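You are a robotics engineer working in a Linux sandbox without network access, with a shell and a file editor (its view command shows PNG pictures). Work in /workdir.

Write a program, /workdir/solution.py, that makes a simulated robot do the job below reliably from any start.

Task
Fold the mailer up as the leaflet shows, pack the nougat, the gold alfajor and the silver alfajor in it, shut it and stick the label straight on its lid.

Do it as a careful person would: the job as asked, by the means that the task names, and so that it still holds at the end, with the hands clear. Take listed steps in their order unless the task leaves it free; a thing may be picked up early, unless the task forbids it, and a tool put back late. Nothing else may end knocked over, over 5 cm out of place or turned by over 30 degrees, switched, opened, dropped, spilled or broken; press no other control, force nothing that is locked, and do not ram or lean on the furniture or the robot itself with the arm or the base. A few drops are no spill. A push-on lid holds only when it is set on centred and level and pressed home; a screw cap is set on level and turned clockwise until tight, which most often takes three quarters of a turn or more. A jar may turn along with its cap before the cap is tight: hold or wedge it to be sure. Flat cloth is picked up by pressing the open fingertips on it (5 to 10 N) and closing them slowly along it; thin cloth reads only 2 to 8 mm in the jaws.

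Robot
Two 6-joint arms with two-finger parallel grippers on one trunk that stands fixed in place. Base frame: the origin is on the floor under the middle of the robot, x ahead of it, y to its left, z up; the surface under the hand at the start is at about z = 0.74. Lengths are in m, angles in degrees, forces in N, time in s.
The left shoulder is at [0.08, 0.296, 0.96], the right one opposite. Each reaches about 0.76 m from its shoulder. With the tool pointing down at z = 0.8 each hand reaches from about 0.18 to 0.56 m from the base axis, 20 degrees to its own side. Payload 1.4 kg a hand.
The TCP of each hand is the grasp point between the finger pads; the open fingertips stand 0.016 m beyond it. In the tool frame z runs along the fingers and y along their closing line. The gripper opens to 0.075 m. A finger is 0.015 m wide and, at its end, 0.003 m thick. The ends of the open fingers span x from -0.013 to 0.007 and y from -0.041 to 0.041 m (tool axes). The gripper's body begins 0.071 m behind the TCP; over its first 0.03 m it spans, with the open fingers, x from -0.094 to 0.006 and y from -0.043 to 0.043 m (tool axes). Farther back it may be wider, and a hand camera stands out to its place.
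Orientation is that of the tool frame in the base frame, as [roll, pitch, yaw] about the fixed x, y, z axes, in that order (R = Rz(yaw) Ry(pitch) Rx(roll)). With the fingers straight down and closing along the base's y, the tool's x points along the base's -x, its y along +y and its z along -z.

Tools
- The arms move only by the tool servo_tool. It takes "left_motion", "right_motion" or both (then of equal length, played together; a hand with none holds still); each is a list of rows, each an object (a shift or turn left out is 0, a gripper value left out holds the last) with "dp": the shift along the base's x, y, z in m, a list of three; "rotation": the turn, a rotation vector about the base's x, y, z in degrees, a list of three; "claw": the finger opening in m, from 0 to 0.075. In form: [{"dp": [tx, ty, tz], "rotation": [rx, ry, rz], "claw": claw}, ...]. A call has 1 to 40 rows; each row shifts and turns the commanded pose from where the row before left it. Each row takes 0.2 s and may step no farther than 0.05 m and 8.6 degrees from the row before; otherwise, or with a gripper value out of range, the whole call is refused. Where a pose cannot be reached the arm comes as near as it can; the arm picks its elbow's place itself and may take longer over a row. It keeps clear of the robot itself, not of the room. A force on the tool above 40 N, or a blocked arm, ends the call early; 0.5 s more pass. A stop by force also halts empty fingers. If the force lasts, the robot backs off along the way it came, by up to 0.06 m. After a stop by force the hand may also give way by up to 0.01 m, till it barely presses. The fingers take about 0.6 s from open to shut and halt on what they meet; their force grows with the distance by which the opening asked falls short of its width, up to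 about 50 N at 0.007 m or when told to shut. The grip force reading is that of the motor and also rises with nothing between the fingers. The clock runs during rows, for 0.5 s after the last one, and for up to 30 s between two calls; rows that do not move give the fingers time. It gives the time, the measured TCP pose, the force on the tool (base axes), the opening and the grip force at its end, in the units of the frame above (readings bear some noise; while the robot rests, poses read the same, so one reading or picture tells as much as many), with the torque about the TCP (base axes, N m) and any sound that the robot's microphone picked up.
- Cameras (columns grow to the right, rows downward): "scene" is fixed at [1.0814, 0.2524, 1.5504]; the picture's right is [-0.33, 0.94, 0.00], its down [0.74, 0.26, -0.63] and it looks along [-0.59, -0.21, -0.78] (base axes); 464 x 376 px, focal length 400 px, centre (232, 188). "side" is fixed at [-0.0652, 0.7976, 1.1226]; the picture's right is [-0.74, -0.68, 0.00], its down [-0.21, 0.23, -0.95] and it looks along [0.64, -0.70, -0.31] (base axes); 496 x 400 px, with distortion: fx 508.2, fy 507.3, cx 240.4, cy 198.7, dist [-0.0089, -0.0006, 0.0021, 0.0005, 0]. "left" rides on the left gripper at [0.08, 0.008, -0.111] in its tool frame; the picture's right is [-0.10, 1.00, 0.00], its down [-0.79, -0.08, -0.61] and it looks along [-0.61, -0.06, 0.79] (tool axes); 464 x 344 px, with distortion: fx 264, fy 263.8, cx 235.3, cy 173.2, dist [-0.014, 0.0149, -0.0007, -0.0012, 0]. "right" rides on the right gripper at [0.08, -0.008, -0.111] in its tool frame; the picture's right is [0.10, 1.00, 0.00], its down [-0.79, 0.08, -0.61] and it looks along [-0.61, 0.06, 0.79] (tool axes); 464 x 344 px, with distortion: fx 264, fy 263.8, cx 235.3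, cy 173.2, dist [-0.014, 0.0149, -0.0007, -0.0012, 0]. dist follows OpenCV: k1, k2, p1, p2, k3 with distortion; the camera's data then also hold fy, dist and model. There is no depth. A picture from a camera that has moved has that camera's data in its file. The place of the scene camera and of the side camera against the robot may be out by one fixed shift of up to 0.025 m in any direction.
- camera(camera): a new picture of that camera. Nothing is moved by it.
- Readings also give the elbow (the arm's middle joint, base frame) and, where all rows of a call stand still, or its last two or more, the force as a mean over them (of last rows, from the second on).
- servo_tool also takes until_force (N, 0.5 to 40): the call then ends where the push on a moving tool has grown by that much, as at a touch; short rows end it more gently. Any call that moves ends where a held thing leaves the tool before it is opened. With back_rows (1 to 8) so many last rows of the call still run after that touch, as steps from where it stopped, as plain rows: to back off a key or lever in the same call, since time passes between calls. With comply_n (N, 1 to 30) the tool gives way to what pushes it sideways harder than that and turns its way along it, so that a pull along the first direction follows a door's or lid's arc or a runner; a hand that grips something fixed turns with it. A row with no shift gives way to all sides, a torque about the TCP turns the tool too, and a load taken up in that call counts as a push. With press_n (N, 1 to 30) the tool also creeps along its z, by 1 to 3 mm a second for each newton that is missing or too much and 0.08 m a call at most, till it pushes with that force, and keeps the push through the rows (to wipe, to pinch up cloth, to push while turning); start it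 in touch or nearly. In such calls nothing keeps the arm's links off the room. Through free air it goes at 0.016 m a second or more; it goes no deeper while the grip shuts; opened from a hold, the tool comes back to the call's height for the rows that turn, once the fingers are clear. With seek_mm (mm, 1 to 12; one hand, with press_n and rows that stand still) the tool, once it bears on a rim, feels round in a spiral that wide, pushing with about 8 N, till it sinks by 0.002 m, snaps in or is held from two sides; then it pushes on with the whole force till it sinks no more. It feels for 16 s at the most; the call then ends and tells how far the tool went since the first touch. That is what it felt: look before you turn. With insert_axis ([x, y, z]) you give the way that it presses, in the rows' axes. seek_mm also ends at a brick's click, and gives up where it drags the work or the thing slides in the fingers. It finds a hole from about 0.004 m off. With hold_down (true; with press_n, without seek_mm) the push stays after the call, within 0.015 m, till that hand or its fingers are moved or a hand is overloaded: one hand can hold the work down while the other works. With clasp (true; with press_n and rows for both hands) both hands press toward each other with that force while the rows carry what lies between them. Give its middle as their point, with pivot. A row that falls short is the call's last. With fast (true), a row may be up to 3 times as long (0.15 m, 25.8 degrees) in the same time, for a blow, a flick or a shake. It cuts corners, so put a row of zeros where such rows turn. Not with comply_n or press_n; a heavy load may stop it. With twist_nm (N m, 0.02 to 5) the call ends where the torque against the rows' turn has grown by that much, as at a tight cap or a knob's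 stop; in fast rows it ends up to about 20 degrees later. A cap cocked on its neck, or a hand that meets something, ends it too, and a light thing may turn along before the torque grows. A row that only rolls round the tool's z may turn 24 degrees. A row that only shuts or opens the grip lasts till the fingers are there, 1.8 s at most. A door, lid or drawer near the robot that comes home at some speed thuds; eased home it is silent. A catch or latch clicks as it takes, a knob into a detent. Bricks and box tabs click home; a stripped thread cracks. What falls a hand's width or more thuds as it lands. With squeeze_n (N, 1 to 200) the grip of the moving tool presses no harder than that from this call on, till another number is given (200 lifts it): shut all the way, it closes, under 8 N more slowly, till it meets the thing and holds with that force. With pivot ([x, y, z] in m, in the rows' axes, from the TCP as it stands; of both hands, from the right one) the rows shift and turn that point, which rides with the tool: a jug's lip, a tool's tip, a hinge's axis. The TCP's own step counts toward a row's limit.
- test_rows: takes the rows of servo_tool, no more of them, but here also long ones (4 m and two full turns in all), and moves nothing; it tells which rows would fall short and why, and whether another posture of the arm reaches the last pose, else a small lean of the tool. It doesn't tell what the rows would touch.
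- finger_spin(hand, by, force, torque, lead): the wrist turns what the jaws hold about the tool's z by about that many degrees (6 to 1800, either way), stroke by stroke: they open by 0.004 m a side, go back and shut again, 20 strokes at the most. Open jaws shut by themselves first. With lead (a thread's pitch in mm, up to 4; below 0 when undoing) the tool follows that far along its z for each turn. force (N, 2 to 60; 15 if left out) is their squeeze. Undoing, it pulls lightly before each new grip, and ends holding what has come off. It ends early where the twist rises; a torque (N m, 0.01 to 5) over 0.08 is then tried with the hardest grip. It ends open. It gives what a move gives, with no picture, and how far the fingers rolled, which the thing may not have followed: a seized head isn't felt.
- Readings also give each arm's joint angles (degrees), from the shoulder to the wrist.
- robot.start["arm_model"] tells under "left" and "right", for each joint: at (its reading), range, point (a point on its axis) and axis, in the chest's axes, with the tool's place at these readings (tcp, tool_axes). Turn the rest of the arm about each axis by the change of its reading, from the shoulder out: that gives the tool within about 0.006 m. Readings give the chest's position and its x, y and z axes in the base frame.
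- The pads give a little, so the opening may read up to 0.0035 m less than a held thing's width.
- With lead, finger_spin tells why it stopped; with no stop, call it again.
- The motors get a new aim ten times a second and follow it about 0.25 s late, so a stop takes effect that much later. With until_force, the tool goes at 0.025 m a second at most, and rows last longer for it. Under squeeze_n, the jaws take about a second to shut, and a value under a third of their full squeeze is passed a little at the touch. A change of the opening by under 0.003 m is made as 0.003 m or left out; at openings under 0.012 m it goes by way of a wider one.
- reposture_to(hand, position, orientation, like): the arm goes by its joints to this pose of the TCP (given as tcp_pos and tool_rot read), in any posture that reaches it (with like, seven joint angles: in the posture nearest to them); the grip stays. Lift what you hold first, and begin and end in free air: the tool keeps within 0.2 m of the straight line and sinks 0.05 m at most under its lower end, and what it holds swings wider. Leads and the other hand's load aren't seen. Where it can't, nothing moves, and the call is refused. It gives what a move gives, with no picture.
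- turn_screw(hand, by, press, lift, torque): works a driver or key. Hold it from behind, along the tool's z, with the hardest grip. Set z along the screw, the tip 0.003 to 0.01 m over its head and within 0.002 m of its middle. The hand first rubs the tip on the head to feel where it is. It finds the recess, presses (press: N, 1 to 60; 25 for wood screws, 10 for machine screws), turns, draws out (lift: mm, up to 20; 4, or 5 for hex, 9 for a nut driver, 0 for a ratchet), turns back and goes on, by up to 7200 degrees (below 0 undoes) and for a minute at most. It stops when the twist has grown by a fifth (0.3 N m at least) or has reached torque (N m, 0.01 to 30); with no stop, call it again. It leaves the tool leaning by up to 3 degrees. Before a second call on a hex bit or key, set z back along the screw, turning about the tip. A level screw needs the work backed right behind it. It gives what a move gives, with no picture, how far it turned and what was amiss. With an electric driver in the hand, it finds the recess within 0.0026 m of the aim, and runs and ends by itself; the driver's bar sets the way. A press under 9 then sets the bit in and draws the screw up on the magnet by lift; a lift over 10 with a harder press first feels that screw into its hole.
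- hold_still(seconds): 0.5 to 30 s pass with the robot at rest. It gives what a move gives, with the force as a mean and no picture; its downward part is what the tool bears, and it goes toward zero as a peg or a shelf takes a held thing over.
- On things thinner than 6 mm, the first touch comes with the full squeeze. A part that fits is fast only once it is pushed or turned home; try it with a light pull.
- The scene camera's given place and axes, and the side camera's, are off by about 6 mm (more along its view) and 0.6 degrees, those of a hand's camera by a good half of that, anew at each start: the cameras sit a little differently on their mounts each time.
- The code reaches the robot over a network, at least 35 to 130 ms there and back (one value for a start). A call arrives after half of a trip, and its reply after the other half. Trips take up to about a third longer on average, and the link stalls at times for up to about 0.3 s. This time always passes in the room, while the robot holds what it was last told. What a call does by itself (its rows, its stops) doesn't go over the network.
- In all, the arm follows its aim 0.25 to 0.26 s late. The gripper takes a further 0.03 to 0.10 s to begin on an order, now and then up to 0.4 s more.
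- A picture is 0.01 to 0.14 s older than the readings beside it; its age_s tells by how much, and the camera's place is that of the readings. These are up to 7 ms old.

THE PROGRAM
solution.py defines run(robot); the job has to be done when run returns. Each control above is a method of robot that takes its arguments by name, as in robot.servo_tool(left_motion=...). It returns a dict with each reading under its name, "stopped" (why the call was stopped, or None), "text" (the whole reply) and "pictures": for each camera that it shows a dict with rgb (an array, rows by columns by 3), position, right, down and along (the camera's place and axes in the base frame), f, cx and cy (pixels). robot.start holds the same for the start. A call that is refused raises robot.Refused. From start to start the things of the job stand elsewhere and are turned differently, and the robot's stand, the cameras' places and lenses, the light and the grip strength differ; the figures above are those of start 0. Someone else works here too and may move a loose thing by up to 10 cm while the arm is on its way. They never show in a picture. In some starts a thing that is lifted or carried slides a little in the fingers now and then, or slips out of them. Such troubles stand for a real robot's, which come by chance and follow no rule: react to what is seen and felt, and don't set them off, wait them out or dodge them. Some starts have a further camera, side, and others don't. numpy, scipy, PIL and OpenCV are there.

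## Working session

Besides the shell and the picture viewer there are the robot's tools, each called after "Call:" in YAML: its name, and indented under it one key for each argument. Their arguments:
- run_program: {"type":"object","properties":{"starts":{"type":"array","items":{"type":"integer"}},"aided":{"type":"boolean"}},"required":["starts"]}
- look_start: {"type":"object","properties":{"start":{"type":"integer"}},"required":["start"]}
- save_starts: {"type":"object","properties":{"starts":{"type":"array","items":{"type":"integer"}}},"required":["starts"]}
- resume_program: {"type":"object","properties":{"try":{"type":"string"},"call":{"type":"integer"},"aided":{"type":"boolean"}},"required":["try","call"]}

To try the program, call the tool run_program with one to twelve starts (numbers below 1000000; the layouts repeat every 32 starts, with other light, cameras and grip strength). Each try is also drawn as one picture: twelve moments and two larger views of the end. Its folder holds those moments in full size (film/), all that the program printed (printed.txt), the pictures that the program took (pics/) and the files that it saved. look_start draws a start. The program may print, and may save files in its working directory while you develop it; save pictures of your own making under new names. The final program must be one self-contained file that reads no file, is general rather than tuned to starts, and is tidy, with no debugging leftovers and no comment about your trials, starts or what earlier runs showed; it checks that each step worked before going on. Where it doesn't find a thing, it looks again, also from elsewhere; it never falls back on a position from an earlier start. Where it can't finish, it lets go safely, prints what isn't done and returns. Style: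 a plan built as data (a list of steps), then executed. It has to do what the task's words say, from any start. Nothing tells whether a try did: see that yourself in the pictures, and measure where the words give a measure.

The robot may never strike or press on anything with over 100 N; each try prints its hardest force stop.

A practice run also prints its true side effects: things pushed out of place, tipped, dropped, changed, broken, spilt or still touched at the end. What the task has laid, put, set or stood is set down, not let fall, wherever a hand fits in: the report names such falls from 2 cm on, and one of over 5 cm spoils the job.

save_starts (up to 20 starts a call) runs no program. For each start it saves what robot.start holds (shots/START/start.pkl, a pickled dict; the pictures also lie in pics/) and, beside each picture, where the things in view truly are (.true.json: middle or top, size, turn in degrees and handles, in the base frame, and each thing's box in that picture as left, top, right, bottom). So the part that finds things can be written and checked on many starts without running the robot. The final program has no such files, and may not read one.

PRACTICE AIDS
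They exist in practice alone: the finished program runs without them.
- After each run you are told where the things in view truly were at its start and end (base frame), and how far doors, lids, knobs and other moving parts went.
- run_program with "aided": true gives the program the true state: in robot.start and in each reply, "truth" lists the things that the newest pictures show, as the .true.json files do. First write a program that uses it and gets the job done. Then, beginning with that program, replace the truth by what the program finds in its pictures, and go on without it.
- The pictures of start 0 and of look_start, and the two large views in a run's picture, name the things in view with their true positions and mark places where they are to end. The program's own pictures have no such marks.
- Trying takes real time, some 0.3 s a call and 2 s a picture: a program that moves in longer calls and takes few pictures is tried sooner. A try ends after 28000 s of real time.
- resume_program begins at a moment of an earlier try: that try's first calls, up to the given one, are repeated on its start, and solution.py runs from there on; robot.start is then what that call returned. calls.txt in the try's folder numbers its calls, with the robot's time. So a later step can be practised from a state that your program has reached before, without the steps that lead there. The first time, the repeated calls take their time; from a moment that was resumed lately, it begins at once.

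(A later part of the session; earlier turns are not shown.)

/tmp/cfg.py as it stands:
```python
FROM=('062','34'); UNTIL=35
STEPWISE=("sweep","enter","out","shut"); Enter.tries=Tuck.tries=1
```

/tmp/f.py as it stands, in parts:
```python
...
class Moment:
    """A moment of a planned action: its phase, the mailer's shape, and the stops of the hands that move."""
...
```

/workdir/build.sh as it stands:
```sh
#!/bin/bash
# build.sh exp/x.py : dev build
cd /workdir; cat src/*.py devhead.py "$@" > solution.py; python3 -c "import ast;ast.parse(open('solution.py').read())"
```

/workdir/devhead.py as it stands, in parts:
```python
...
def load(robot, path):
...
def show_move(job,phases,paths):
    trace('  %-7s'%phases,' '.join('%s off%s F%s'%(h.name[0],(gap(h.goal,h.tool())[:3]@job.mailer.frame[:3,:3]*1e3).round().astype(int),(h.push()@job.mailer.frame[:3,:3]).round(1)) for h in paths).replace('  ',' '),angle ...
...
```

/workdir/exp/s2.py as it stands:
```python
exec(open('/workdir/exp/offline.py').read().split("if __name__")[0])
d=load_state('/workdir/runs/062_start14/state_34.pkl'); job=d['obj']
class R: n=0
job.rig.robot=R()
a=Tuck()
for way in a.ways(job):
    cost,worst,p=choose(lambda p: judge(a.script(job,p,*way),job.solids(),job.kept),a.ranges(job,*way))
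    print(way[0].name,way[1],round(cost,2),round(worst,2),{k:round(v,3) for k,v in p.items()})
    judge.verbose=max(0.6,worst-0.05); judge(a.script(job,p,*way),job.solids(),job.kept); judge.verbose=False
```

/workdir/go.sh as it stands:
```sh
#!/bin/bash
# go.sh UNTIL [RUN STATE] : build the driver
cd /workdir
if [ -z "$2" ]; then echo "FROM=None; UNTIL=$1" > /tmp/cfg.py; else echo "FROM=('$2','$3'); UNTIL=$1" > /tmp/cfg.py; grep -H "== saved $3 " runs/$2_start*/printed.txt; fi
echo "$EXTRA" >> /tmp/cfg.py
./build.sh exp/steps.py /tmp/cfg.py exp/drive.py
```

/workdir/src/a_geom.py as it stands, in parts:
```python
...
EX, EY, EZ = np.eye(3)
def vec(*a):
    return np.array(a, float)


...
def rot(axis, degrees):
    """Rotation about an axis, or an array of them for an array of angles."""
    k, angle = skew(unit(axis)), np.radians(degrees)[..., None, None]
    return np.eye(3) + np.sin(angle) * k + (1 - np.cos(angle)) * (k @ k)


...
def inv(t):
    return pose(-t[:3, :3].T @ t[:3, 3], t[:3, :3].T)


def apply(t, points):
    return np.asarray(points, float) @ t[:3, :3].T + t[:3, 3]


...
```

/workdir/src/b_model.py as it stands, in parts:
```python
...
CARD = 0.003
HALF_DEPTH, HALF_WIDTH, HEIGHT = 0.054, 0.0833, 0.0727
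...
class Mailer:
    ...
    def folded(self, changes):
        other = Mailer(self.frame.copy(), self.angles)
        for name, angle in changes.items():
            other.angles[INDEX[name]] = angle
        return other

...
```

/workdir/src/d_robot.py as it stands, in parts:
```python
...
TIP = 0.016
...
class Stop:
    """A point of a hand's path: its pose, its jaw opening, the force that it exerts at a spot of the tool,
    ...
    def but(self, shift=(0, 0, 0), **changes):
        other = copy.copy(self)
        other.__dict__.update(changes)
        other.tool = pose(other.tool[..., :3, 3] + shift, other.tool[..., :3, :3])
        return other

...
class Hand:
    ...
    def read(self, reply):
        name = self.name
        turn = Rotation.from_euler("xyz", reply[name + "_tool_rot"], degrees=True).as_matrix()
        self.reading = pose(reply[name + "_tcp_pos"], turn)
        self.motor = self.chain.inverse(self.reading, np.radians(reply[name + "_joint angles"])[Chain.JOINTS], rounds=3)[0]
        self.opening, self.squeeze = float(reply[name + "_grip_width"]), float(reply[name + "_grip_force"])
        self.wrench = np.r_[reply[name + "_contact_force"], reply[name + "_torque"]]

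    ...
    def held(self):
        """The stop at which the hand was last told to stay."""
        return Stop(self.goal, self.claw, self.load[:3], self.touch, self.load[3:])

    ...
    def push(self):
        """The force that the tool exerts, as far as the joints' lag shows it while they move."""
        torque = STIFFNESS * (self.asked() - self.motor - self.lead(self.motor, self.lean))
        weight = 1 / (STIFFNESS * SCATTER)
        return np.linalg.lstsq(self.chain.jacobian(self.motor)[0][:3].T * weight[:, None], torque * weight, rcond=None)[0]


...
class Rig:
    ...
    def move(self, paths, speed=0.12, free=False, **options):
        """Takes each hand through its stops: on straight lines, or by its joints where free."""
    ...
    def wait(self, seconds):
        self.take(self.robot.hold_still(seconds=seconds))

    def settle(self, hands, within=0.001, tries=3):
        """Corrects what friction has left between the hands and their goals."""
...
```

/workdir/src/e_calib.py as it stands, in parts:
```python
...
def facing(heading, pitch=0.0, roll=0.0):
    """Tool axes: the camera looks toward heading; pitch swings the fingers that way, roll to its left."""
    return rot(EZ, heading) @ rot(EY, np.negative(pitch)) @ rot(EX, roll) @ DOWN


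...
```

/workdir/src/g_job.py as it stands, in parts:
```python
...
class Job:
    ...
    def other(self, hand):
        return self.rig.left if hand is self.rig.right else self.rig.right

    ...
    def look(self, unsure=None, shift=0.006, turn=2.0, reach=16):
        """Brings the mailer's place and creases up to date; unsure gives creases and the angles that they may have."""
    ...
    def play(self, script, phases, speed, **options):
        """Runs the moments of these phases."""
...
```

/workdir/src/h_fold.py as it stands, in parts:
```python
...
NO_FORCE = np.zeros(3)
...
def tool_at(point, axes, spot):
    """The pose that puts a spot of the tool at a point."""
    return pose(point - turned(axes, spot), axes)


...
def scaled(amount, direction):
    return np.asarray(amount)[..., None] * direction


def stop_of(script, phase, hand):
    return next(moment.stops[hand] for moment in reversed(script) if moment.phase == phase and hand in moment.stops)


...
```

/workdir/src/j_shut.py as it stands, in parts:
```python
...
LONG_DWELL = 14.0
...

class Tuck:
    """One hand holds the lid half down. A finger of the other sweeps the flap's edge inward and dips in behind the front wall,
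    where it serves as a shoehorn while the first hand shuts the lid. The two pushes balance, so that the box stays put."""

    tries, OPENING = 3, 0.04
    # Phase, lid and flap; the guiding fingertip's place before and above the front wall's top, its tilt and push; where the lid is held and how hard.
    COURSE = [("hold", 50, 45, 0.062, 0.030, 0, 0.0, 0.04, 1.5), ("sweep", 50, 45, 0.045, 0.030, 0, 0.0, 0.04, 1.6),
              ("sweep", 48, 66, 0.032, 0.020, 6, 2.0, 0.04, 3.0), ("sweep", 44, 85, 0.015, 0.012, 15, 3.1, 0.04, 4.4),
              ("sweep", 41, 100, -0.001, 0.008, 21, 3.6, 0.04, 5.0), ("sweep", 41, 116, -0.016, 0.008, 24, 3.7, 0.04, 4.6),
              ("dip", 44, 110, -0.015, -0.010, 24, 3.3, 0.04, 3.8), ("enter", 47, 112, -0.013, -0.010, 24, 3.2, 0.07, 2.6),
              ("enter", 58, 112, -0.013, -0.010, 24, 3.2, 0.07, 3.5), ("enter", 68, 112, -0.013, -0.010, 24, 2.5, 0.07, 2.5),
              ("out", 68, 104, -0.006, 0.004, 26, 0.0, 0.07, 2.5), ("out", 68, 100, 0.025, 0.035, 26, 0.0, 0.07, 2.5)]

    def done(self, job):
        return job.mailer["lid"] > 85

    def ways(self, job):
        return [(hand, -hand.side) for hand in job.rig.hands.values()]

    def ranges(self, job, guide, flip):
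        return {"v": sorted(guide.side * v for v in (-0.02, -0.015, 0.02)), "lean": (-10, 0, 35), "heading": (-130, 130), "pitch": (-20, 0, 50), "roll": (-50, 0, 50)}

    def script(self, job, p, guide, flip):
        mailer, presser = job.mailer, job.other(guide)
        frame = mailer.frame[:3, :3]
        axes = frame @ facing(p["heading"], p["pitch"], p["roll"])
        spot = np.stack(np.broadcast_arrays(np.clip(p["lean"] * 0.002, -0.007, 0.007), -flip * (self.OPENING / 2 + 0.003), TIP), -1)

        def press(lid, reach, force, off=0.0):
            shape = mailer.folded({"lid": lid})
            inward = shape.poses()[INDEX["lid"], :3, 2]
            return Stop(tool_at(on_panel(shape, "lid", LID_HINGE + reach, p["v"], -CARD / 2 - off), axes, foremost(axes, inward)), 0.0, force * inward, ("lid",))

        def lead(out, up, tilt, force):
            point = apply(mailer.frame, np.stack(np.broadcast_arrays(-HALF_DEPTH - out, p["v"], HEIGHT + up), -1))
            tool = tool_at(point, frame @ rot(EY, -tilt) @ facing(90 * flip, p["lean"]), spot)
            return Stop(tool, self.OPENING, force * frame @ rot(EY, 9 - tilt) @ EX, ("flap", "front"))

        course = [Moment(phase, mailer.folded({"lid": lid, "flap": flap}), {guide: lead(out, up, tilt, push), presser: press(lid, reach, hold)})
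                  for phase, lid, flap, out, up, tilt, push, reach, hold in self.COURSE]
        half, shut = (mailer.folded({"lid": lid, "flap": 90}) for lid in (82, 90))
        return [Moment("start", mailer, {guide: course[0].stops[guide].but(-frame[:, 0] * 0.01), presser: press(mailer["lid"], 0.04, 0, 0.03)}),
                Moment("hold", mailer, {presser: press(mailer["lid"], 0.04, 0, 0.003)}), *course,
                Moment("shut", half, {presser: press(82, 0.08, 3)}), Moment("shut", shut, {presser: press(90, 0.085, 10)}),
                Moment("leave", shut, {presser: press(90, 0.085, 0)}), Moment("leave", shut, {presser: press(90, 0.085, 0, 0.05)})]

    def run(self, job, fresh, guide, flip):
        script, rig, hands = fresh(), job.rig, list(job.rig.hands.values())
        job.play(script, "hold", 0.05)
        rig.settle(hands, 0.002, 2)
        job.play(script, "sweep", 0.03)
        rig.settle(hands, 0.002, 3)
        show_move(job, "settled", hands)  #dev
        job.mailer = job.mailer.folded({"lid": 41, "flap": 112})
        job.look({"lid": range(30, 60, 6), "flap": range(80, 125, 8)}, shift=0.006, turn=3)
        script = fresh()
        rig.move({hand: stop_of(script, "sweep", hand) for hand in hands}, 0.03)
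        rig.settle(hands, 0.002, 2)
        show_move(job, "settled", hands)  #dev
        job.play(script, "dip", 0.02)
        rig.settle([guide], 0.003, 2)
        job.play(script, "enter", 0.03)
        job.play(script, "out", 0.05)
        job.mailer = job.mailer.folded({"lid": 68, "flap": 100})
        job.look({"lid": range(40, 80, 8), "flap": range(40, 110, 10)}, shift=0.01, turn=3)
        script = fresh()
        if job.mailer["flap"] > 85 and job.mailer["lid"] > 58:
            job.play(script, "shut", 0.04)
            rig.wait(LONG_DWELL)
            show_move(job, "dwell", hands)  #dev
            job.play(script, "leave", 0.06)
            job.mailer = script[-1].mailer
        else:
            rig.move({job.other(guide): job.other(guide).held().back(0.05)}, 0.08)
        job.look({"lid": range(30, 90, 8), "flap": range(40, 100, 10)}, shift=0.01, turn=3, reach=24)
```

```bash
cd /workdir && python3 - <<'E'
s=open('src/j_shut.py').read()
s=s[:s.index('class Tuck:')]+'''class Tuck:
    """One hand bears down on a side wall with one finger and rolls over it, so that its other finger sets the lid's angle.
    A finger of the other hand sweeps the flap's edge inward and dips in behind the front wall as a shoehorn."""

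    tries, OPENING, SPAN, PRESS = 3, 0.04, 0.072, 10.0
    # Phase, lid, flap and the push on the lid; the shoehorn's place before and above the front wall's top, its tilt and its push.
    COURSE = [("hold", 50, 45, 1.2, 0.062, 0.030, 0, 0.0), ("sweep", 50, 45, 1.2, 0.045, 0.030, 0, 0.0), ("sweep", 48, 66, 2.4, 0.032, 0.020, 6, 2.0),
              ("sweep", 44, 85, 3.4, 0.015, 0.012, 15, 3.1), ("sweep", 41, 100, 3.7, -0.001, 0.008, 21, 3.6), ("sweep", 41, 116, 3.4, -0.016, 0.008, 24, 3.7),
              ("dip", 46, 110, 3.5, -0.015, -0.010, 24, 3.3), ("enter", 58, 112, 5.0, -0.013, -0.010, 24, 3.2), ("enter", 70, 112, 5.0, -0.013, -0.010, 24, 2.5),
              ("out", 70, 104, 4.5, -0.006, 0.004, 26, 0.0), ("out", 70, 100, 4.5, 0.025, 0.035, 26, 0.0)]

    def done(self, job):
        return job.mailer["lid"] > 85

    def ways(self, job):
        return [(hand, job.other(hand)) for hand in job.rig.hands.values()]

    def ranges(self, job, guide, holder):
        return {"v": sorted(guide.side * v for v in (-0.025, -0.015, 0.02)), "lean": (-10, 0, 35), "pitch": (2, 5, 30)}

    def script(self, job, p, guide, holder):
        mailer, side = job.mailer, holder.side
        frame = mailer.frame[:3, :3]
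        foot, ahead = vec(0.007, side * (self.SPAN / 2 + 0.0015), TIP), 0.036
        horn = np.stack(np.broadcast_arrays(np.clip(p["lean"] * 0.002, -0.007, 0.007), guide.side * (self.OPENING / 2 + 0.003), TIP), -1)

        def hold(lid, push=0.0, press=self.PRESS):
            rise = ahead / math.tan(math.radians(lid)) + CARD / 2 / math.sin(math.radians(lid)) - CARD / 2
            roll = math.degrees(math.asin(min(rise / (self.SPAN + 0.003), 0.8)))
            tool = tool_at(apply(mailer.frame, (HALF_DEPTH - ahead, side * 0.078, HEIGHT + CARD / 2)), frame @ rot(EX, -side * roll) @ facing(0, p["pitch"]), foot)
            force = push * frame @ rot(EY, -lid) @ -EX - press * EZ
            return Stop(tool, self.SPAN, force, ("all",), foot * (1, 1 - 2 * push / (push + self.PRESS), 1))

        def lead(out, up, tilt, push):
            point = apply(mailer.frame, np.stack(np.broadcast_arrays(-HALF_DEPTH - out, p["v"], HEIGHT + up), -1))
            tool = tool_at(point, frame @ rot(EY, -tilt) @ facing(-90 * guide.side, p["lean"]), horn)
            return Stop(tool, self.OPENING, push * frame @ rot(EY, 9 - tilt) @ EX, ("flap", "front"))

        course = [Moment(phase, mailer.folded({"lid": lid, "flap": flap}), {guide: lead(*rest), holder: hold(lid, push)}) for phase, lid, flap, push, *rest in self.COURSE]
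        light, shut = hold(mailer["lid"] - 3, 0, 0), mailer.folded({"lid": 90, "flap": 90})
        return [Moment("start", mailer, {guide: course[0].stops[guide].but(-frame[:, 0] * 0.01), holder: light.but(EZ * 0.035)}),
                Moment("near", mailer, {holder: light.but(EZ * 0.006)}), Moment("hold", mailer, {holder: light}), Moment("hold", mailer, {holder: hold(mailer["lid"] - 3)}),
                *course, Moment("shut", shut.folded({"lid": 80}), {holder: hold(80, 6)}), Moment("shut", shut, {holder: hold(90, 10)}),
                Moment("leave", shut, {holder: hold(90, 0, 0)}), Moment("leave", shut, {holder: hold(90, 0, 0).but(EZ * 0.06)})]

    def run(self, job, fresh, guide, holder):
        script, rig = fresh(), job.rig
        job.play(script, "near", 0.06)
        rig.settle([holder], 0.001, 3)
        job.play(script, "hold", 0.04)
        job.play(script, "sweep", 0.03)
        rig.settle([guide], 0.002, 3)
        show_move(job, "settled", [guide, holder])  #dev
        job.play(script, "dip", 0.02)
        rig.settle([guide], 0.003, 2)
        job.play(script, "enter", 0.04)
        job.play(script, "out", 0.05)
        job.mailer = job.mailer.folded({"lid": 68, "flap": 100})
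        job.look({"lid": range(40, 80, 8), "flap": range(40, 110, 10)}, shift=0.01, turn=3)
        if job.mailer["flap"] > 85 and job.mailer["lid"] > 58:
            job.play(script, "shut", 0.04)
            rig.wait(LONG_DWELL)
            show_move(job, "dwell", [holder])  #dev
            job.play(script, "leave", 0.06)
            job.mailer = job.mailer.folded({"lid": 90, "flap": 90})
        else:
            rig.move({holder: [holder.held().but(force=NO_FORCE), script[0].stops[holder]]}, 0.08)
        job.look({"lid": range(30, 90, 8), "flap": range(40, 100, 10)}, shift=0.01, turn=3, reach=24)
'''
open('src/j_shut.py','w').write(s)
E
sed -i 's/print(way\[0\].name,way\[1\],/print(way[0].name,/' exp/s2.py; cat >> exp/s2.py <<'E'
for m in a.script(job,p,*way):
    print(m.phase,[(h.name[0],[apply(inv(job.mailer.frame)@s.tool,(0.007,k*s.claw/2,TIP)) for k in (1,-1)],s.force) for h,s in m.stops.items()])
E
./build.sh; python3 exp/s2.py
```

```text
left 5.48 0.86 {'v': np.float64(0.02), 'lean': np.float64(35.0), 'pitch': np.float64(4.34)}
  key enter ['left', 'right'] [(0.0, 0), (0.0, 0), (0.0, 0), (0.0, 0), (0.86, 26), (0.0, 0), (0.32, 16)] ['l:lid']
right 5.06 0.86 {'v': np.float64(-0.02), 'lean': np.float64(35.0), 'pitch': np.float64(2.322)}
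  key enter ['right', 'left'] [(0.0, 0), (0.0, 0), (0.0, 0), (0.0, 0), (0.86, 27), (0.0, 0), (0.28, 17)] ['r:lid']
start [('r', [array([-0.169 , -0.02  ,  0.1027]), array([-0.129 , -0.02  ,  0.1027])], array([0., 0., 0.])), ('l', [array([0.018 , 0.0771, 0.1104]), array([0.018 , 0.0339, 0.168 ])], array([0., 0., 0.]))]
near [('l', [array([0.018 , 0.0771, 0.0814]), array([0.018 , 0.0339, 0.139 ])], array([0., 0., 0.]))]
hold [('l', [array([0.018 , 0.0771, 0.0754]), array([0.018 , 0.0339, 0.133 ])], array([0., 0., 0.]))]
hold [('l', [array([0.018 , 0.0771, 0.0754]), array([0.018 , 0.0339, 0.133 ])], array([  0.,   0., -10.]))]
hold [('r', [array([-0.159 , -0.02  ,  0.1027]), array([-0.119 , -0.02  ,  0.1027])], array([0., 0., 0.])), ('l', [array([0.018 , 0.0766, 0.0748]), array([0.018 , 0.0109, 0.1043])], array([ -0.7712,  -0.0123, -10.9193]))]
sweep [('r', [array([-0.142 , -0.02  ,  0.1027]), array([-0.102 , -0.02  ,  0.1027])], array([0., 0., 0.])), ('l', [array([0.018 , 0.0766, 0.0748]), array([0.018 , 0.0109, 0.1043])], array([ -0.7712,  -0.0123, -10.9193]))]
sweep [('r', [array([-0.1288, -0.02  ,  0.0882]), array([-0.089 , -0.02  ,  0.0924])], array([ 1.997 ,  0.0317, -0.1047])), ('l', [array([0.018 , 0.0767, 0.0749]), array([0.018 , 0.012 , 0.1065])], array([ -1.6057,  -0.0255, -11.7835]))]
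sweep [('r', [array([-0.1105, -0.02  ,  0.0736]), array([-0.0719, -0.02  ,  0.0839])], array([3.0826, 0.049 , 0.324 ])), ('l', [array([0.018 , 0.0767, 0.075 ]), array([0.018 , 0.0146, 0.1114])], array([ -2.4454,  -0.0389, -12.3618]))]
sweep [('r', [array([-0.0931, -0.02  ,  0.0653]), array([-0.0558, -0.02  ,  0.0796])], array([3.5209, 0.056 , 0.7485])), ('l', [array([0.018 , 0.0768, 0.075 ]), array([0.018 , 0.0172, 0.1156])], array([ -2.7921,  -0.0444, -12.4274]))]
sweep [('r', [array([-0.0773, -0.02  ,  0.0632]), array([-0.0407, -0.02  ,  0.0795])], array([3.5735, 0.0568, 0.9576])), ('l', [array([0.018 , 0.0768, 0.075 ]), array([0.018 , 0.0172, 0.1156])], array([ -2.5657,  -0.0408, -12.2306]))]
dip [('r', [array([-0.0783, -0.02  ,  0.0452]), array([-0.0417, -0.02  ,  0.0615])], array([3.1872, 0.0507, 0.8541])), ('l', [array([0.018 , 0.0767, 0.0749]), array([0.018 , 0.0132, 0.1088])], array([ -2.431 ,  -0.0386, -12.5177]))]
enter [('r', [array([-0.0803, -0.02  ,  0.0452]), array([-0.0437, -0.02  ,  0.0615])], array([3.0906, 0.0491, 0.8282])), ('l', [array([0.018 , 0.0766, 0.0747]), array([0.018 , 0.008 , 0.0965])], array([ -2.6493,  -0.0421, -14.2402]))]
enter [('r', [array([-0.0803, -0.02  ,  0.0452]), array([-0.0437, -0.02  ,  0.0615])], array([2.4145, 0.0384, 0.647 ])), ('l', [array([0.018 , 0.0765, 0.0745]), array([0.018 , 0.0056, 0.0871])], array([ -1.7099,  -0.0272, -14.6985]))]
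out [('r', [array([-0.0866, -0.02  ,  0.0579]), array([-0.0507, -0.02  ,  0.0754])], array([0., 0., 0.])), ('l', [array([0.018 , 0.0765, 0.0745]), array([0.018 , 0.0056, 0.0871])], array([ -1.5389,  -0.0245, -14.2286]))]
out [('r', [array([-0.1176, -0.02  ,  0.0889]), array([-0.0817, -0.02  ,  0.1064])], array([0., 0., 0.])), ('l', [array([0.018 , 0.0765, 0.0745]), array([0.018 , 0.0056, 0.0871])], array([ -1.5389,  -0.0245, -14.2286]))]
shut [('l', [array([0.018 , 0.0765, 0.0743]), array([0.018 , 0.0048, 0.0804])], array([ -1.0418,  -0.0166, -15.9088]))]
shut [('l', [array([0.018 , 0.0765, 0.0742]), array([0.018 , 0.0045, 0.0742])], array([ -0.,  -0., -20.]))]
leave [('l', [array([0.018 , 0.0765, 0.0742]), array([0.018 , 0.0045, 0.0742])], array([0., 0., 0.]))]
leave [('l', [array([0.018 , 0.0765, 0.1342]), array([0.018 , 0.0045, 0.1342])], array([0., 0., 0.]))]
```

```bash
cd /workdir && python3 - <<'E'
s=open('src/j_shut.py').read()
s=s.replace('''("enter", 70, 112, 5.0, -0.013, -0.010, 24, 2.5),
              ("out", 70, 104, 4.5, -0.006, 0.004, 26, 0.0), ("out", 70, 100, 4.5, 0.025, 0.035, 26, 0.0)]''','''("enter", 68, 112, 5.0, -0.014, -0.009, 28, 2.5),
              ("out", 68, 104, 4.5, -0.006, 0.004, 28, 0.0), ("out", 68, 100, 4.5, 0.025, 0.035, 28, 0.0)]''')
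s=s.replace('''@ EX, ("flap", "front"))''','''@ EX, ("lid", "flap", "front"))''')
open('src/j_shut.py','w').write(s)
E
EXTRA='STEPWISE=("hold","sweep","enter","out","shut"); Enter.tries=Tuck.tries=1' ./go.sh 35 062 34
```

```text
runs/062_start14/printed.txt:== saved 34 call 485 sim 1042 real 86 {'servo_tool': [6, 36, 0, 1028], 'camera': [6, 5, 6, 0], 'hold_still': [1, 17, 0, 15]}
```

Call:
resume_program:
  try: "062_start14"
  call: 485
  aided: true

```text
start 14: the program ran to its end; ended at 1112 s after 33 calls; force stops 0; side effects: none; picture: runs/065_start14/film.png
truly, at the start (base frame, m): mailer middle [0.456, 0.097, 0.741], turned -85.0 degrees; nougat middle [0.643, 0.29, 0.748], turned -30.0 degrees; mailer inside top [0.46, 0.097, 0.743], turned -85.0 degrees; gold alfajor middle [0.465, -0.243, 0.749], turned -52.0 degrees; silver alfajor middle [0.514, -0.333, 0.749], turned 104.0 degrees; label middle [0.549, -0.16, 0.815], turned -93.0 degrees; mailer front wall middle [0.366, 0.089, 0.741], turned to -0.0 degrees (shut 90.0, open 0.0); mailer left front ear middle [0.358, 0.193, 0.741], turned to -0.0 degrees (shut 90.0, open 0.0); mailer right inner wall middle [0.473, -0.102, 0.741], turned to 0.0 degrees (shut 90.0, open 0.0); mailer left outer wall middle [0.445, 0.216, 0.741], turned to -0.0 degrees (shut 90.0, open 0.0); mailer right front ear middle [0.376, -0.015, 0.741], turned to -0.0 degrees (shut 90.0, open 0.0); mailer right wall top middle [0.469, -0.063, 0.741], turned to 0.0 degrees (shut 90.0, open 0.0); mailer left wall top middle [0.442, 0.256, 0.741], turned to 0.0 degrees (shut 90.0, open 0.0); mailer right outer wall middle [0.466, -0.023, 0.741], turned to -0.0 degrees (shut 90.0, open 0.0);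 mailer left inner wall middle [0.439, 0.295, 0.741], turned to 0.0 degrees (shut 90.0, open 0.0); label feeder middle [0.59, -0.163, 0.777], turned -93.0 degrees
truly, at the end (base frame, m): nougat middle [0.42, -0.054, 0.751], turned -8.0 degrees; silver alfajor middle [0.418, 0.009, 0.77], turned 90.0 degrees; label middle [0.549, -0.16, 0.815], turned -93.0 degrees; mailer right lid wing middle [0.414, -0.083, 0.84], turned to 88.2 degrees (shut 90.0, open 0.0); mailer lid middle [0.441, -0.012, 0.856], turned to 36.0 degrees (shut 90.0, open 0.0); mailer tuck flap middle [0.377, -0.007, 0.895], turned to 58.5 degrees (shut 90.0, open 0.0); mailer right wall top middle [0.414, -0.09, 0.815], turned to 88.8 degrees (shut 90.0, open 0.0); mailer front wall middle [0.366, -0.006, 0.778], turned to 90.9 degrees (shut 90.0, open 0.0); mailer left lid wing middle [0.425, 0.063, 0.84], turned to 88.2 degrees (shut 90.0, open 0.0); mailer right inner wall middle [0.414, -0.086, 0.779], turned to 90.7 degrees (shut 90.0, open 0.0); mailer left wall top middle [0.425, 0.07, 0.815], turned to 90.0 degrees (shut 90.0, open 0.0); mailer right outer wall middle [0.413, -0.093, 0.778], turned to 89.6 degrees (shut 90.0, open 0.0); mailer back wall middle [0.473, -0.014, 0.778], turned to 91.0 degrees (shut 90.0, open 0.0); mailer left inner wall middle [0.425, 0.066, 0.779], turned to 89.4 degrees (shut 90.0, open 0.0); mailer left outer wall middle [0.426, 0.073, 0.778], turned to 89.6 degrees (shut 90.0, open 0.0); label feeder middle [0.59, -0.163, 0.777], turned -93.0 degrees
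truly, parts that move: mailer front wall turns from 90 (shut) to 0 (open) degrees: -0 at the start, -0 to 91.1 on the way, 90.9 at the end; mailer left front ear turns from 90 (shut) to 0 (open) degrees: -0 at the start, -0 to -0 on the way, -0 at the end; mailer right inner wall turns from 90 (shut) to 0 (open) degrees: 0 at the start, 0 to 90.8 on the way, 90.7 at the end; mailer left outer wall turns from 90 (shut) to 0 (open) degrees: -0 at the start, -0 to 89.6 on the way, 89.6 at the end; mailer right front ear turns from 90 (shut) to 0 (open) degrees: -0 at the start, -0 to -0 on the way, -0 at the end; mailer right wall top turns from 90 (shut) to 0 (open) degrees: 0 at the start, 0 to 88.8 on the way, 88.8 at the end; mailer left wall top turns from 90 (shut) to 0 (open) degrees: 0 at the start, 0 to 90 on the way, 90 at the end; mailer right outer wall turns from 90 (shut) to 0 (open) degrees: -0 at the start, -0 to 90.1 on the way, 89.6 at the end
PLAN Tuck  ['left', 'right'] cost 4.36 worst 0.58 1 v=0.02 lean=35 pitch=4.34 call 485
  look [(265, 282), (74, 89), (144, 166)]  lid 36/34 flap 47/45 Llidw 85/88 Rt 86/89 Rlidw 87/88
  near    r off[-3 -1 -2] F[ 0.  0.3 -0.5] Llidw88 lid34 Rlidw88 flap45
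  hold    r off[-4 -1 -1] F[0.3 0.2 0.2] Llidw88 lid34 Rlidw88 flap45
  hold    r off[-4 -1 -6] F[ 0.4 -0.1 -8.7] Llidw88 lid34 Rlidw89 flap45
  hold    l off[-1 0 2] F[ 0.6 -0.8 -1.4] r off[-3 -2 -3] F[ -0.3  0.3 -10.1] Llidw88 lid48 Rlidw88 flap45
  sweep   l off[-3 -1 1] F[ 0.7 -0.1 -0.5] r off[-3 -2 -4] F[-0.3 0.4 -9.7] Llidw88 lid48 Rlidw88 flap47
  sweep   l off[-5 2 0] F[ 3.4 -1.3 -1.4] r off[-3 -2 -4] F[ -1.7  0.2 -11. ] Llidw88 lid46 Rlidw88 flap62
  sweep   l off[-5 3 -1] F[ 5.1 -1.5 -1.8] r off[-4 -2 -5] F[ -2.6 -0.3 -11. ] Llidw88 lid42 Rlidw88 flap79
  sweep   l off[-4 1 0] F[ 5.8 -1.7 -1.3] r off[-4 -3 -5] F[ -2.9 -0.2 -11.3] Llidw88 lid39 Rlidw88 flap94
  sweep   l off[-3 7 -1] F[ 6.3 -3. -2.4] r off[ 0 -6 -5] F[ -2.8  1. -11.9] Llidw88 lid39 Rlidw88 flap96
  settled l off[-5 3 -4] F[ 2.8 -2.1 -1.5] r off[ 1 -7 -5] F[ -2.8  1.2 -11.8] Llidw88 lid40 Rlidw88 flap97
  dip     l off[ 2 4 12] F[ 10.6 -7.8 -11.3] r off[ 5 -8 -4] F[ -3.  1. -13.6] Llidw88 lid39 Rlidw88 flap99
  enter   l off[ 6 1 11] F[ 7.7 -5.2 -7.6] r off[17 -8 -3] F[ -4.3  0.6 -14.3] Llidw88 lid40 Rlidw88 flap99
  enter   l off[ 4 1 11] F[ 9. -6.4 -8.7] r off[25 -6 -4] F[ -4.2  0.4 -12.1] Llidw88 lid41 Rlidw88 flap98
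  out     l off[-2 1 -1] F[ 1.1 -1. -1.4] r off[24 -6 -4] F[ -4.7  0.6 -12.9] Llidw88 lid45 Rlidw88 flap86
  out     l off[0 1 2] F[ 1.5 -1.3 -1.8] r off[24 -6 -4] F[ -4.5  0.6 -12.4] Llidw88 lid46 Rlidw88 flap58
  look [(199, 231), (55, 78), (89, 111)] err -0.6 -2.0 1.1 b 94/91 lid 42/46 flap 63/58 Llidw 84/88 Rt 86/89 Rlidw 87/88
  look [(196, 211), (55, 73), (170, 191)]  lid 35/36 flap 47/58 Llidw 84/88 Rt 86/89 Rlidw 87/88
UNFINISHED 34 not done
```

```bash
cd /workdir && python3 - <<'E'
s=open('src/j_shut.py').read()
a=s.index('    tries, OPENING, SPAN, PRESS'); b=s.index('    def done(self, job):\n        return job.mailer["lid"] > 85')
s=s[:a]+'''    tries, OPENING, SPAN, PRESS = 3, 0.04, 0.072, 14.0
    # Phase, lid, flap and the push on the lid; the shoehorn's place before and above the front wall's top, its tilt and its push.
    COURSE = [("hold", 51, 45, 1.2, 0.062, 0.030, -3, 0.0), ("sweep", 51, 45, 1.2, 0.045, 0.030, -3, 0.0), ("sweep", 49, 66, 1.8, 0.035, 0.020, 0, 2.4),
              ("sweep", 45, 85, 2.0, 0.020, 0.012, 2, 3.4), ("sweep", 42, 100, 2.0, 0.005, 0.008, 4, 3.7), ("sweep", 42, 117, 2.0, -0.015, 0.008, 8, 3.9),
              ("dip", 46, 114, 2.5, -0.015, -0.010, 14, 3.6), ("enter", 58, 112, 5.0, -0.013, -0.010, 24, 3.4), ("enter", 68, 112, 5.0, -0.014, -0.009, 28, 2.5),
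              ("out", 68, 104, 4.5, -0.006, 0.004, 28, 0.0), ("out", 68, 100, 4.5, 0.025, 0.035, 28, 0.0)]

'''+s[b:]
s=s.replace('''return {"v": sorted(guide.side * v for v in (-0.025, -0.015, 0.02)), "lean": (-10, 0, 35), "pitch": (2, 5, 30)}''','''return {"v": sorted(holder.side * v for v in (0.0, 0.03, 0.032)), "lean": (0, 10, 35), "pitch": (2, 5, 25), "heading": (0, 28)}''')
a=s.index('        foot, ahead = '); b=s.index('        horn = ')
s=s[:a]+'''        foot, slant = vec(0.007, side * (self.SPAN / 2 + 0.0015), TIP), np.sin(np.radians(p["heading"]))
        ahead = 0.036 - 0.05 * slant
'''+s[b:]
a=s.index('            rise = ahead'); b=s.index('            force = push * frame')
s=s[:a]+'''            slope = 1 / math.tan(math.radians(lid))
            rise = (ahead * slope + CARD / 2 * (math.hypot(1, slope) - 1)) / (self.SPAN + 0.003)
            roll = np.minimum(np.degrees(np.arctan(slant * slope) + np.arcsin(np.minimum(rise / np.hypot(1, slant * slope), 1))), 53)
            point = apply(mailer.frame, vec(HALF_DEPTH, side * 0.078, HEIGHT + CARD / 2) - scaled(ahead, EX))
            tool = tool_at(point, frame @ rot(EZ, -side * p["heading"]) @ rot(EX, -side * roll) @ facing(0, p["pitch"]), foot)
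'''+s[b:]
a=s.index('        rig.settle([guide], 0.002, 3)\n        show_move(job, "settled", [guide, holder])'); b=s.index('        job.play(script, "enter", 0.04)')
s=s[:a]+'''        for further in (0, 0.006, 0.012):
            inward = job.mailer.frame[:3, 0] * further
            rig.move({guide: stop_of(script, "sweep", guide).but(inward)}, 0.03)
            rig.settle([guide], 0.002, 2)
            show_move(job, "settled", [guide, holder])  #dev
            rig.move({guide: stop_of(script, "dip", guide).but(inward)}, 0.02)
            show_move(job, "dipped", [guide, holder])  #dev
            if guide.tool()[2, 3] < guide.goal[2, 3] + 0.006:
                break
'''+s[b:]
open('src/j_shut.py','w').write(s)
E
./build.sh; python3 exp/s2.py | head -12;  EXTRA='STEPWISE=("sweep","enter","out","shut"); Enter.tries=Tuck.tries=1' ./go.sh 35 062 34
```

```text
left 2.37 0.68 {'v': np.float64(-0.02), 'lean': np.float64(33.499), 'pitch': np.float64(9.017), 'heading': np.float64(28.0)}
  key dip ['left', 'right'] [(0.0, 0), (0.0, 0), (0.0, 0), (0.0, 0), (0.68, 14), (0.0, 0), (0.0, 0)] ['l:flap']
right 2.34 0.68 {'v': np.float64(0.021), 'lean': np.float64(33.577), 'pitch': np.float64(7.407), 'heading': np.float64(28.0)}
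  key dip ['right', 'left'] [(0.0, 0), (0.0, 0), (0.0, 0), (0.0, 0), (0.68, 15), (0.0, 0), (0.0, 0)] ['r:flap']
start [('r', [array([-0.1689,  0.021 ,  0.105 ]), array([-0.129 ,  0.021 ,  0.1029])], array([0., 0., 0.])), ('l', [array([0.041 , 0.0772, 0.1104]), array([0.0202, 0.0379, 0.167 ])], array([0., 0., 0.]))]
near [('l', [array([0.041 , 0.0772, 0.0814]), array([0.0202, 0.0379, 0.138 ])], array([0., 0., 0.]))]
hold [('l', [array([0.041 , 0.0772, 0.0754]), array([0.0202, 0.0379, 0.132 ])], array([0., 0., 0.]))]
hold [('l', [array([0.041 , 0.0772, 0.0754]), array([0.0202, 0.0379, 0.132 ])], array([  0.,   0., -14.]))]
hold [('r', [array([-0.1589,  0.021 ,  0.105 ]), array([-0.119 ,  0.021 ,  0.1029])], array([0., 0., 0.])), ('l', [array([0.0409, 0.0768, 0.0749]), array([0.0111, 0.0209, 0.1091])], array([ -0.7551,  -0.012 , -14.9326]))]
sweep [('r', [array([-0.1419,  0.021 ,  0.105 ]), array([-0.102 ,  0.021 ,  0.1029])], array([0., 0., 0.])), ('l', [array([0.0409, 0.0768, 0.0749]), array([0.0111, 0.0209, 0.1091])], array([ -0.7551,  -0.012 , -14.9326]))]
sweep [('r', [array([-0.132 ,  0.021 ,  0.0927]), array([-0.092 ,  0.021 ,  0.0927])], array([ 2.3702,  0.0377, -0.3754])), ('l', [array([0.0409, 0.0769, 0.075 ]), array([0.0117, 0.022 , 0.1113])], array([ -1.1808,  -0.0188, -15.3585]))]
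sweep [('r', [array([-0.117 ,  0.021 ,  0.0832]), array([-0.077 ,  0.021 ,  0.0846])], array([ 3.3742,  0.0536, -0.4144])), ('l', [array([0.0409, 0.0769, 0.075 ]), array([0.013 , 0.0244, 0.1156])], array([ -1.414 ,  -0.0225, -15.4142]))]
runs/062_start14/printed.txt:== saved 34 call 485 sim 1042 real 86 {'servo_tool': [6, 36, 0, 1028], 'camera': [6, 5, 6, 0], 'hold_still': [1, 17, 0, 15]}
```

Call:
resume_program:
  try: "062_start14"
  call: 485
  aided: true

```text
start 14: the program ran to its end; ended at 1136 s after 41 calls; force stops 0; side effects: none; picture: runs/066_start14/film.png
truly, at the start (base frame, m): mailer middle [0.456, 0.097, 0.741], turned -85.0 degrees; nougat middle [0.643, 0.29, 0.748], turned -30.0 degrees; mailer inside top [0.46, 0.097, 0.743], turned -85.0 degrees; gold alfajor middle [0.465, -0.243, 0.749], turned -52.0 degrees; silver alfajor middle [0.514, -0.333, 0.749], turned 104.0 degrees; label middle [0.549, -0.16, 0.815], turned -93.0 degrees; mailer front wall middle [0.366, 0.089, 0.741], turned to -0.0 degrees (shut 90.0, open 0.0); mailer left front ear middle [0.358, 0.193, 0.741], turned to -0.0 degrees (shut 90.0, open 0.0); mailer right inner wall middle [0.473, -0.102, 0.741], turned to 0.0 degrees (shut 90.0, open 0.0); mailer left outer wall middle [0.445, 0.216, 0.741], turned to -0.0 degrees (shut 90.0, open 0.0); mailer right front ear middle [0.376, -0.015, 0.741], turned to -0.0 degrees (shut 90.0, open 0.0); mailer right wall top middle [0.469, -0.063, 0.741], turned to 0.0 degrees (shut 90.0, open 0.0); mailer left wall top middle [0.442, 0.256, 0.741], turned to 0.0 degrees (shut 90.0, open 0.0); mailer right outer wall middle [0.466, -0.023, 0.741], turned to -0.0 degrees (shut 90.0, open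 0.0); mailer left inner wall middle [0.439, 0.295, 0.741], turned to 0.0 degrees (shut 90.0, open 0.0); label feeder middle [0.59, -0.163, 0.777], turned -93.0 degrees
truly, at the end (base frame, m): label middle [0.549, -0.16, 0.815], turned -93.0 degrees; mailer left wall top middle [0.43, 0.068, 0.814], turned to 94.8 degrees (shut 90.0, open 0.0); mailer lid middle [0.439, -0.012, 0.812], turned to 91.5 degrees (shut 90.0, open 0.0); mailer front wall middle [0.384, -0.018, 0.778], turned to 89.3 degrees (shut 90.0, open 0.0); mailer tuck flap middle [0.387, -0.017, 0.777], turned to 88.2 degrees (shut 90.0, open 0.0); mailer left lid wing middle [0.433, 0.061, 0.785], turned to 88.2 degrees (shut 90.0, open 0.0); mailer left inner wall middle [0.43, 0.065, 0.778], turned to 85.5 degrees (shut 90.0, open 0.0); mailer left outer wall middle [0.43, 0.071, 0.778], turned to 89.7 degrees (shut 90.0, open 0.0); mailer back wall middle [0.491, -0.006, 0.778], turned to 91.0 degrees (shut 90.0, open 0.0); mailer right wall top middle [0.447, -0.092, 0.815], turned to 88.6 degrees (shut 90.0, open 0.0); mailer right front ear middle [0.417, -0.095, 0.777], turned to 89.5 degrees (shut 90.0, open 0.0); mailer right lid wing middle [0.448, -0.084, 0.785], turned to 89.2 degrees (shut 90.0, open 0.0); mailer right inner wall middle [0.446, -0.088, 0.779], turned to 90.8 degrees (shut 90.0, open 0.0); mailer right outer wall middle [0.447, -0.095, 0.778], turned to 89.6 degrees (shut 90.0, open 0.0); label feeder middle [0.59, -0.163, 0.777], turned -93.0 degrees; leaflet middle [0.777, -0.209, 0.873], turned -90.0 degrees
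truly, parts that move: mailer front wall turns from 90 (shut) to 0 (open) degrees: -0 at the start, -0 to 89.8 on the way, 89.3 at the end; mailer left front ear turns from 90 (shut) to 0 (open) degrees: -0 at the start, -0 to -0 on the way, -0 at the end; mailer right inner wall turns from 90 (shut) to 0 (open) degrees: 0 at the start, 0 to 90.8 on the way, 90.8 at the end; mailer left outer wall turns from 90 (shut) to 0 (open) degrees: -0 at the start, -0 to 89.7 on the way, 89.7 at the end; mailer right front ear turns from 90 (shut) to 0 (open) degrees: -0 at the start, -0 to 89.5 on the way, 89.5 at the end; mailer right wall top turns from 90 (shut) to 0 (open) degrees: 0 at the start, 0 to 88.7 on the way, 88.6 at the end; mailer left wall top turns from 90 (shut) to 0 (open) degrees: 0 at the start, 0 to 94.8 on the way, 94.8 at the end; mailer right outer wall turns from 90 (shut) to 0 (open) degrees: -0 at the start, -0 to 89.6 on the way, 89.6 at the end
ff[ 1 -3 -2] F[ 3.2 0.4 -0. ] l off[ 1 1 -2] F[ -1.3 -0.6 -14.7] Llidw88 lid42 Rlidw88 flap88 M[0.427, -0.009, 0.741] -1
  sweep   r off[ 0 -3 -2] F[ 3.5 -0.1 0.2] l off[ 1 1 -2] F[ -1.3 -0.4 -14.7] Llidw88 lid39 Rlidw88 flap102 M[0.427, -0.009, 0.741] -1
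  sweep   r off[-6 -5 -7] F[ 4.4 -0.  1.1] l off[ 1 0 -1] F[ -1.  -0.5 -14.5] Llidw88 lid39 Rlidw88 flap114 M[0.427, -0.009, 0.741] -1
  settled r off[-6 -3 -5] F[1.1 0.2 2. ] l off[ 1 0 -1] F[ -0.9 -0.5 -14. ] Llidw88 lid39 Rlidw88 flap116 M[0.426, -0.007, 0.742] -2
  dipped  r off[12 -2 6] F[ 2.3 0.8 -0.9] l off[ 1 0 -2] F[ -0.9 -0.5 -13.4] Llidw88 lid40 Rlidw88 flap131 M[0.426, -0.007, 0.741] -3
  settled r off[-5 -3 -4] F[0.9 0. 0.9] l off[ 0 0 -1] F[ -0.8 -0.6 -13.3] Llidw88 lid40 Rlidw88 flap123 M[0.426, -0.007, 0.741] -2
  dipped  r off[11 -5 8] F[ 3.6 2.6 -3. ] l off[ 1 1 -2] F[ -1.  -0.7 -13.3] Llidw88 lid43 Rlidw88 flap132 M[0.431, -0.009, 0.742] 1
  settled r off[-8 -5 -4] F[1.4 0.5 0.5] l off[ 1 1 -1] F[ -1.  -0.8 -13.2] Llidw88 lid43 Rlidw88 flap121 M[0.432, -0.01, 0.741] 2
  dipped  r off[12 -5 4] F[ 2.2 1.5 -0.4] l off[ 3 1 -2] F[ -1.1 -0.8 -13. ] Llidw88 lid45 Rlidw88 flap133 M[0.438, -0.012, 0.742] 6
  enter   r off[ 9 -4 4] F[2.3 1.2 0.1] l off[ 1 2 -2] F[ -3.1 -0.7 -18.2] Llidw89 lid60 Rlidw89 flap119 M[0.438, -0.012, 0.741] 6
  enter   r off[ 3 -4 2] F[ 2.9 1.2 -0.6] l off[ 1 2 -1] F[ -1.9 -1.1 -18.3] Llidw89 lid69 Rlidw89 flap114 M[0.438, -0.012, 0.741] 6
  out     r off[1 0 3] F[ 1.1 0.9 -2. ] l off[ 2 0 -2] F[ -1.6 -1.1 -16.1] Llidw89 lid70 Rlidw89 flap104 M[0.438, -0.012, 0.741] 6
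  out     r off[ 0 -1 2] F[ 0.7 0.5 -1. ] l off[ 2 1 -2] F[ -1.9 -1.1 -17.1] Llidw89 lid70 Rlidw89 flap104 M[0.438, -0.012, 0.741] 6
  look [(152, 160), (176, 223), (82, 89)] err -0.3 -2.7 -0.3 lid 70/70 flap 100/104 Llidw 87/89 Rt 86/89 Rlidw 85/89
  shut    l off[ 2 0 -3] F[ -1.1 -1.3 -17.8] Llidw88 lid82 Rlidw89 flap97 M[0.438, -0.012, 0.741] 6
  shut    l off[ 2 0 -4] F[ 0.3 -1.3 -21.8] Li86 Llidw88 Lt95 lid92 Rlidw89 flap88 M[0.438, -0.012, 0.741] 6
  dwell   l off[ 2 0 -4] F[ 0.3 -1.3 -21.8] Li86 Llidw88 Lt95 lid92 Rlidw89 flap88 M[0.438, -0.012, 0.741] 6
  leave   l off[ 2 -1 7] F[ 0.3 0. -1.9] Li86 Llidw88 Lt95 lid92 Rlidw89 flap88 M[0.438, -0.012, 0.741] 6
  look [(269, 282), (216, 235), (112, 117)]  lid 93/92 flap 84/88 Lt 88/95 Li 90/86 Llidw 87/88 Rt 86/89 Rlidw 85/89
== saved 35 call 526 sim 1135 real 132 {'servo_tool': [31, 88, 0, 1121], 'camera': [9, 6, 9, 0], 'hold_still': [1, 19, 0, 14]}
```

```bash
cd /workdir && python3 - <<'E'
s=open('src/j_shut.py').read()
s=s.replace("3, 0.04, 0.072, 14.0","3, 0.04, 0.072, 12.0")
s=s.replace('''("dip", 46, 114, 2.5, -0.015, -0.010, 14, 3.6), ("enter", 58, 112, 5.0, -0.013, -0.010, 24, 3.4), ("enter", 68, 112, 5.0, -0.014, -0.009, 28, 2.5),''','''("dip", 46, 114, 2.5, -0.015, -0.014, 14, 2.6), ("enter", 58, 112, 4.5, -0.014, -0.013, 24, 2.4), ("enter", 68, 112, 4.5, -0.014, -0.011, 28, 2.2),''')
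s=s.replace("guide.goal[2, 3] + 0.006","guide.goal[2, 3] + 0.011")
s=s.replace('{holder: hold(80, 6)}), Moment("shut", shut, {holder: hold(90, 10)})','{holder: hold(80, 5, 8)}), Moment("shut", shut, {holder: hold(90, 9, 5)})')
s=s.replace("foot * (1, 1 - 2 * push / (push + self.PRESS), 1))","foot * (1, 1 - 2 * push / (push + press + 1e-9), 1))")
open('src/j_shut.py','w').write(s)
E
ls runs/066_start14 runs/066_start14/film | head -40; cat shots/0/pics/000_scene.true.json | python3 -c "
import json,sys
for t in json.load(sys.stdin)['things']:
    if 'label' in t['name'] or 'leaf' in t['name']: print(t)"
```

```text
runs/066_start14:
calls.txt
film
film.png
pics
printed.txt
solution.py
state_35.pkl

runs/066_start14/film:
00_1043s.png
01_1043s.png
02_1069s.png
03_1069s.png
04_1069s.png
05_1114s.png
06_1114s.png
07_1136s.png
08_1136s.png
09_1136s.png
10_1136s.png
11_1136s.png
{'name': 'label', 'centre': [0.529, -0.093, 0.815], 'size': [0.055, 0.085, 0.0], 'yaw': -94.0, 'tilt': 0, 'foot_top_z': [0.814, 0.816], 'box': [148, 151, 185, 182]}
{'name': 'label feeder', 'centre': [0.569, -0.095, 0.777], 'size': [0.12, 0.118, 0.075], 'yaw': -94.0, 'tilt': 0, 'foot_top_z': [0.74, 0.815], 'box': [124, 155, 193, 223]}
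```

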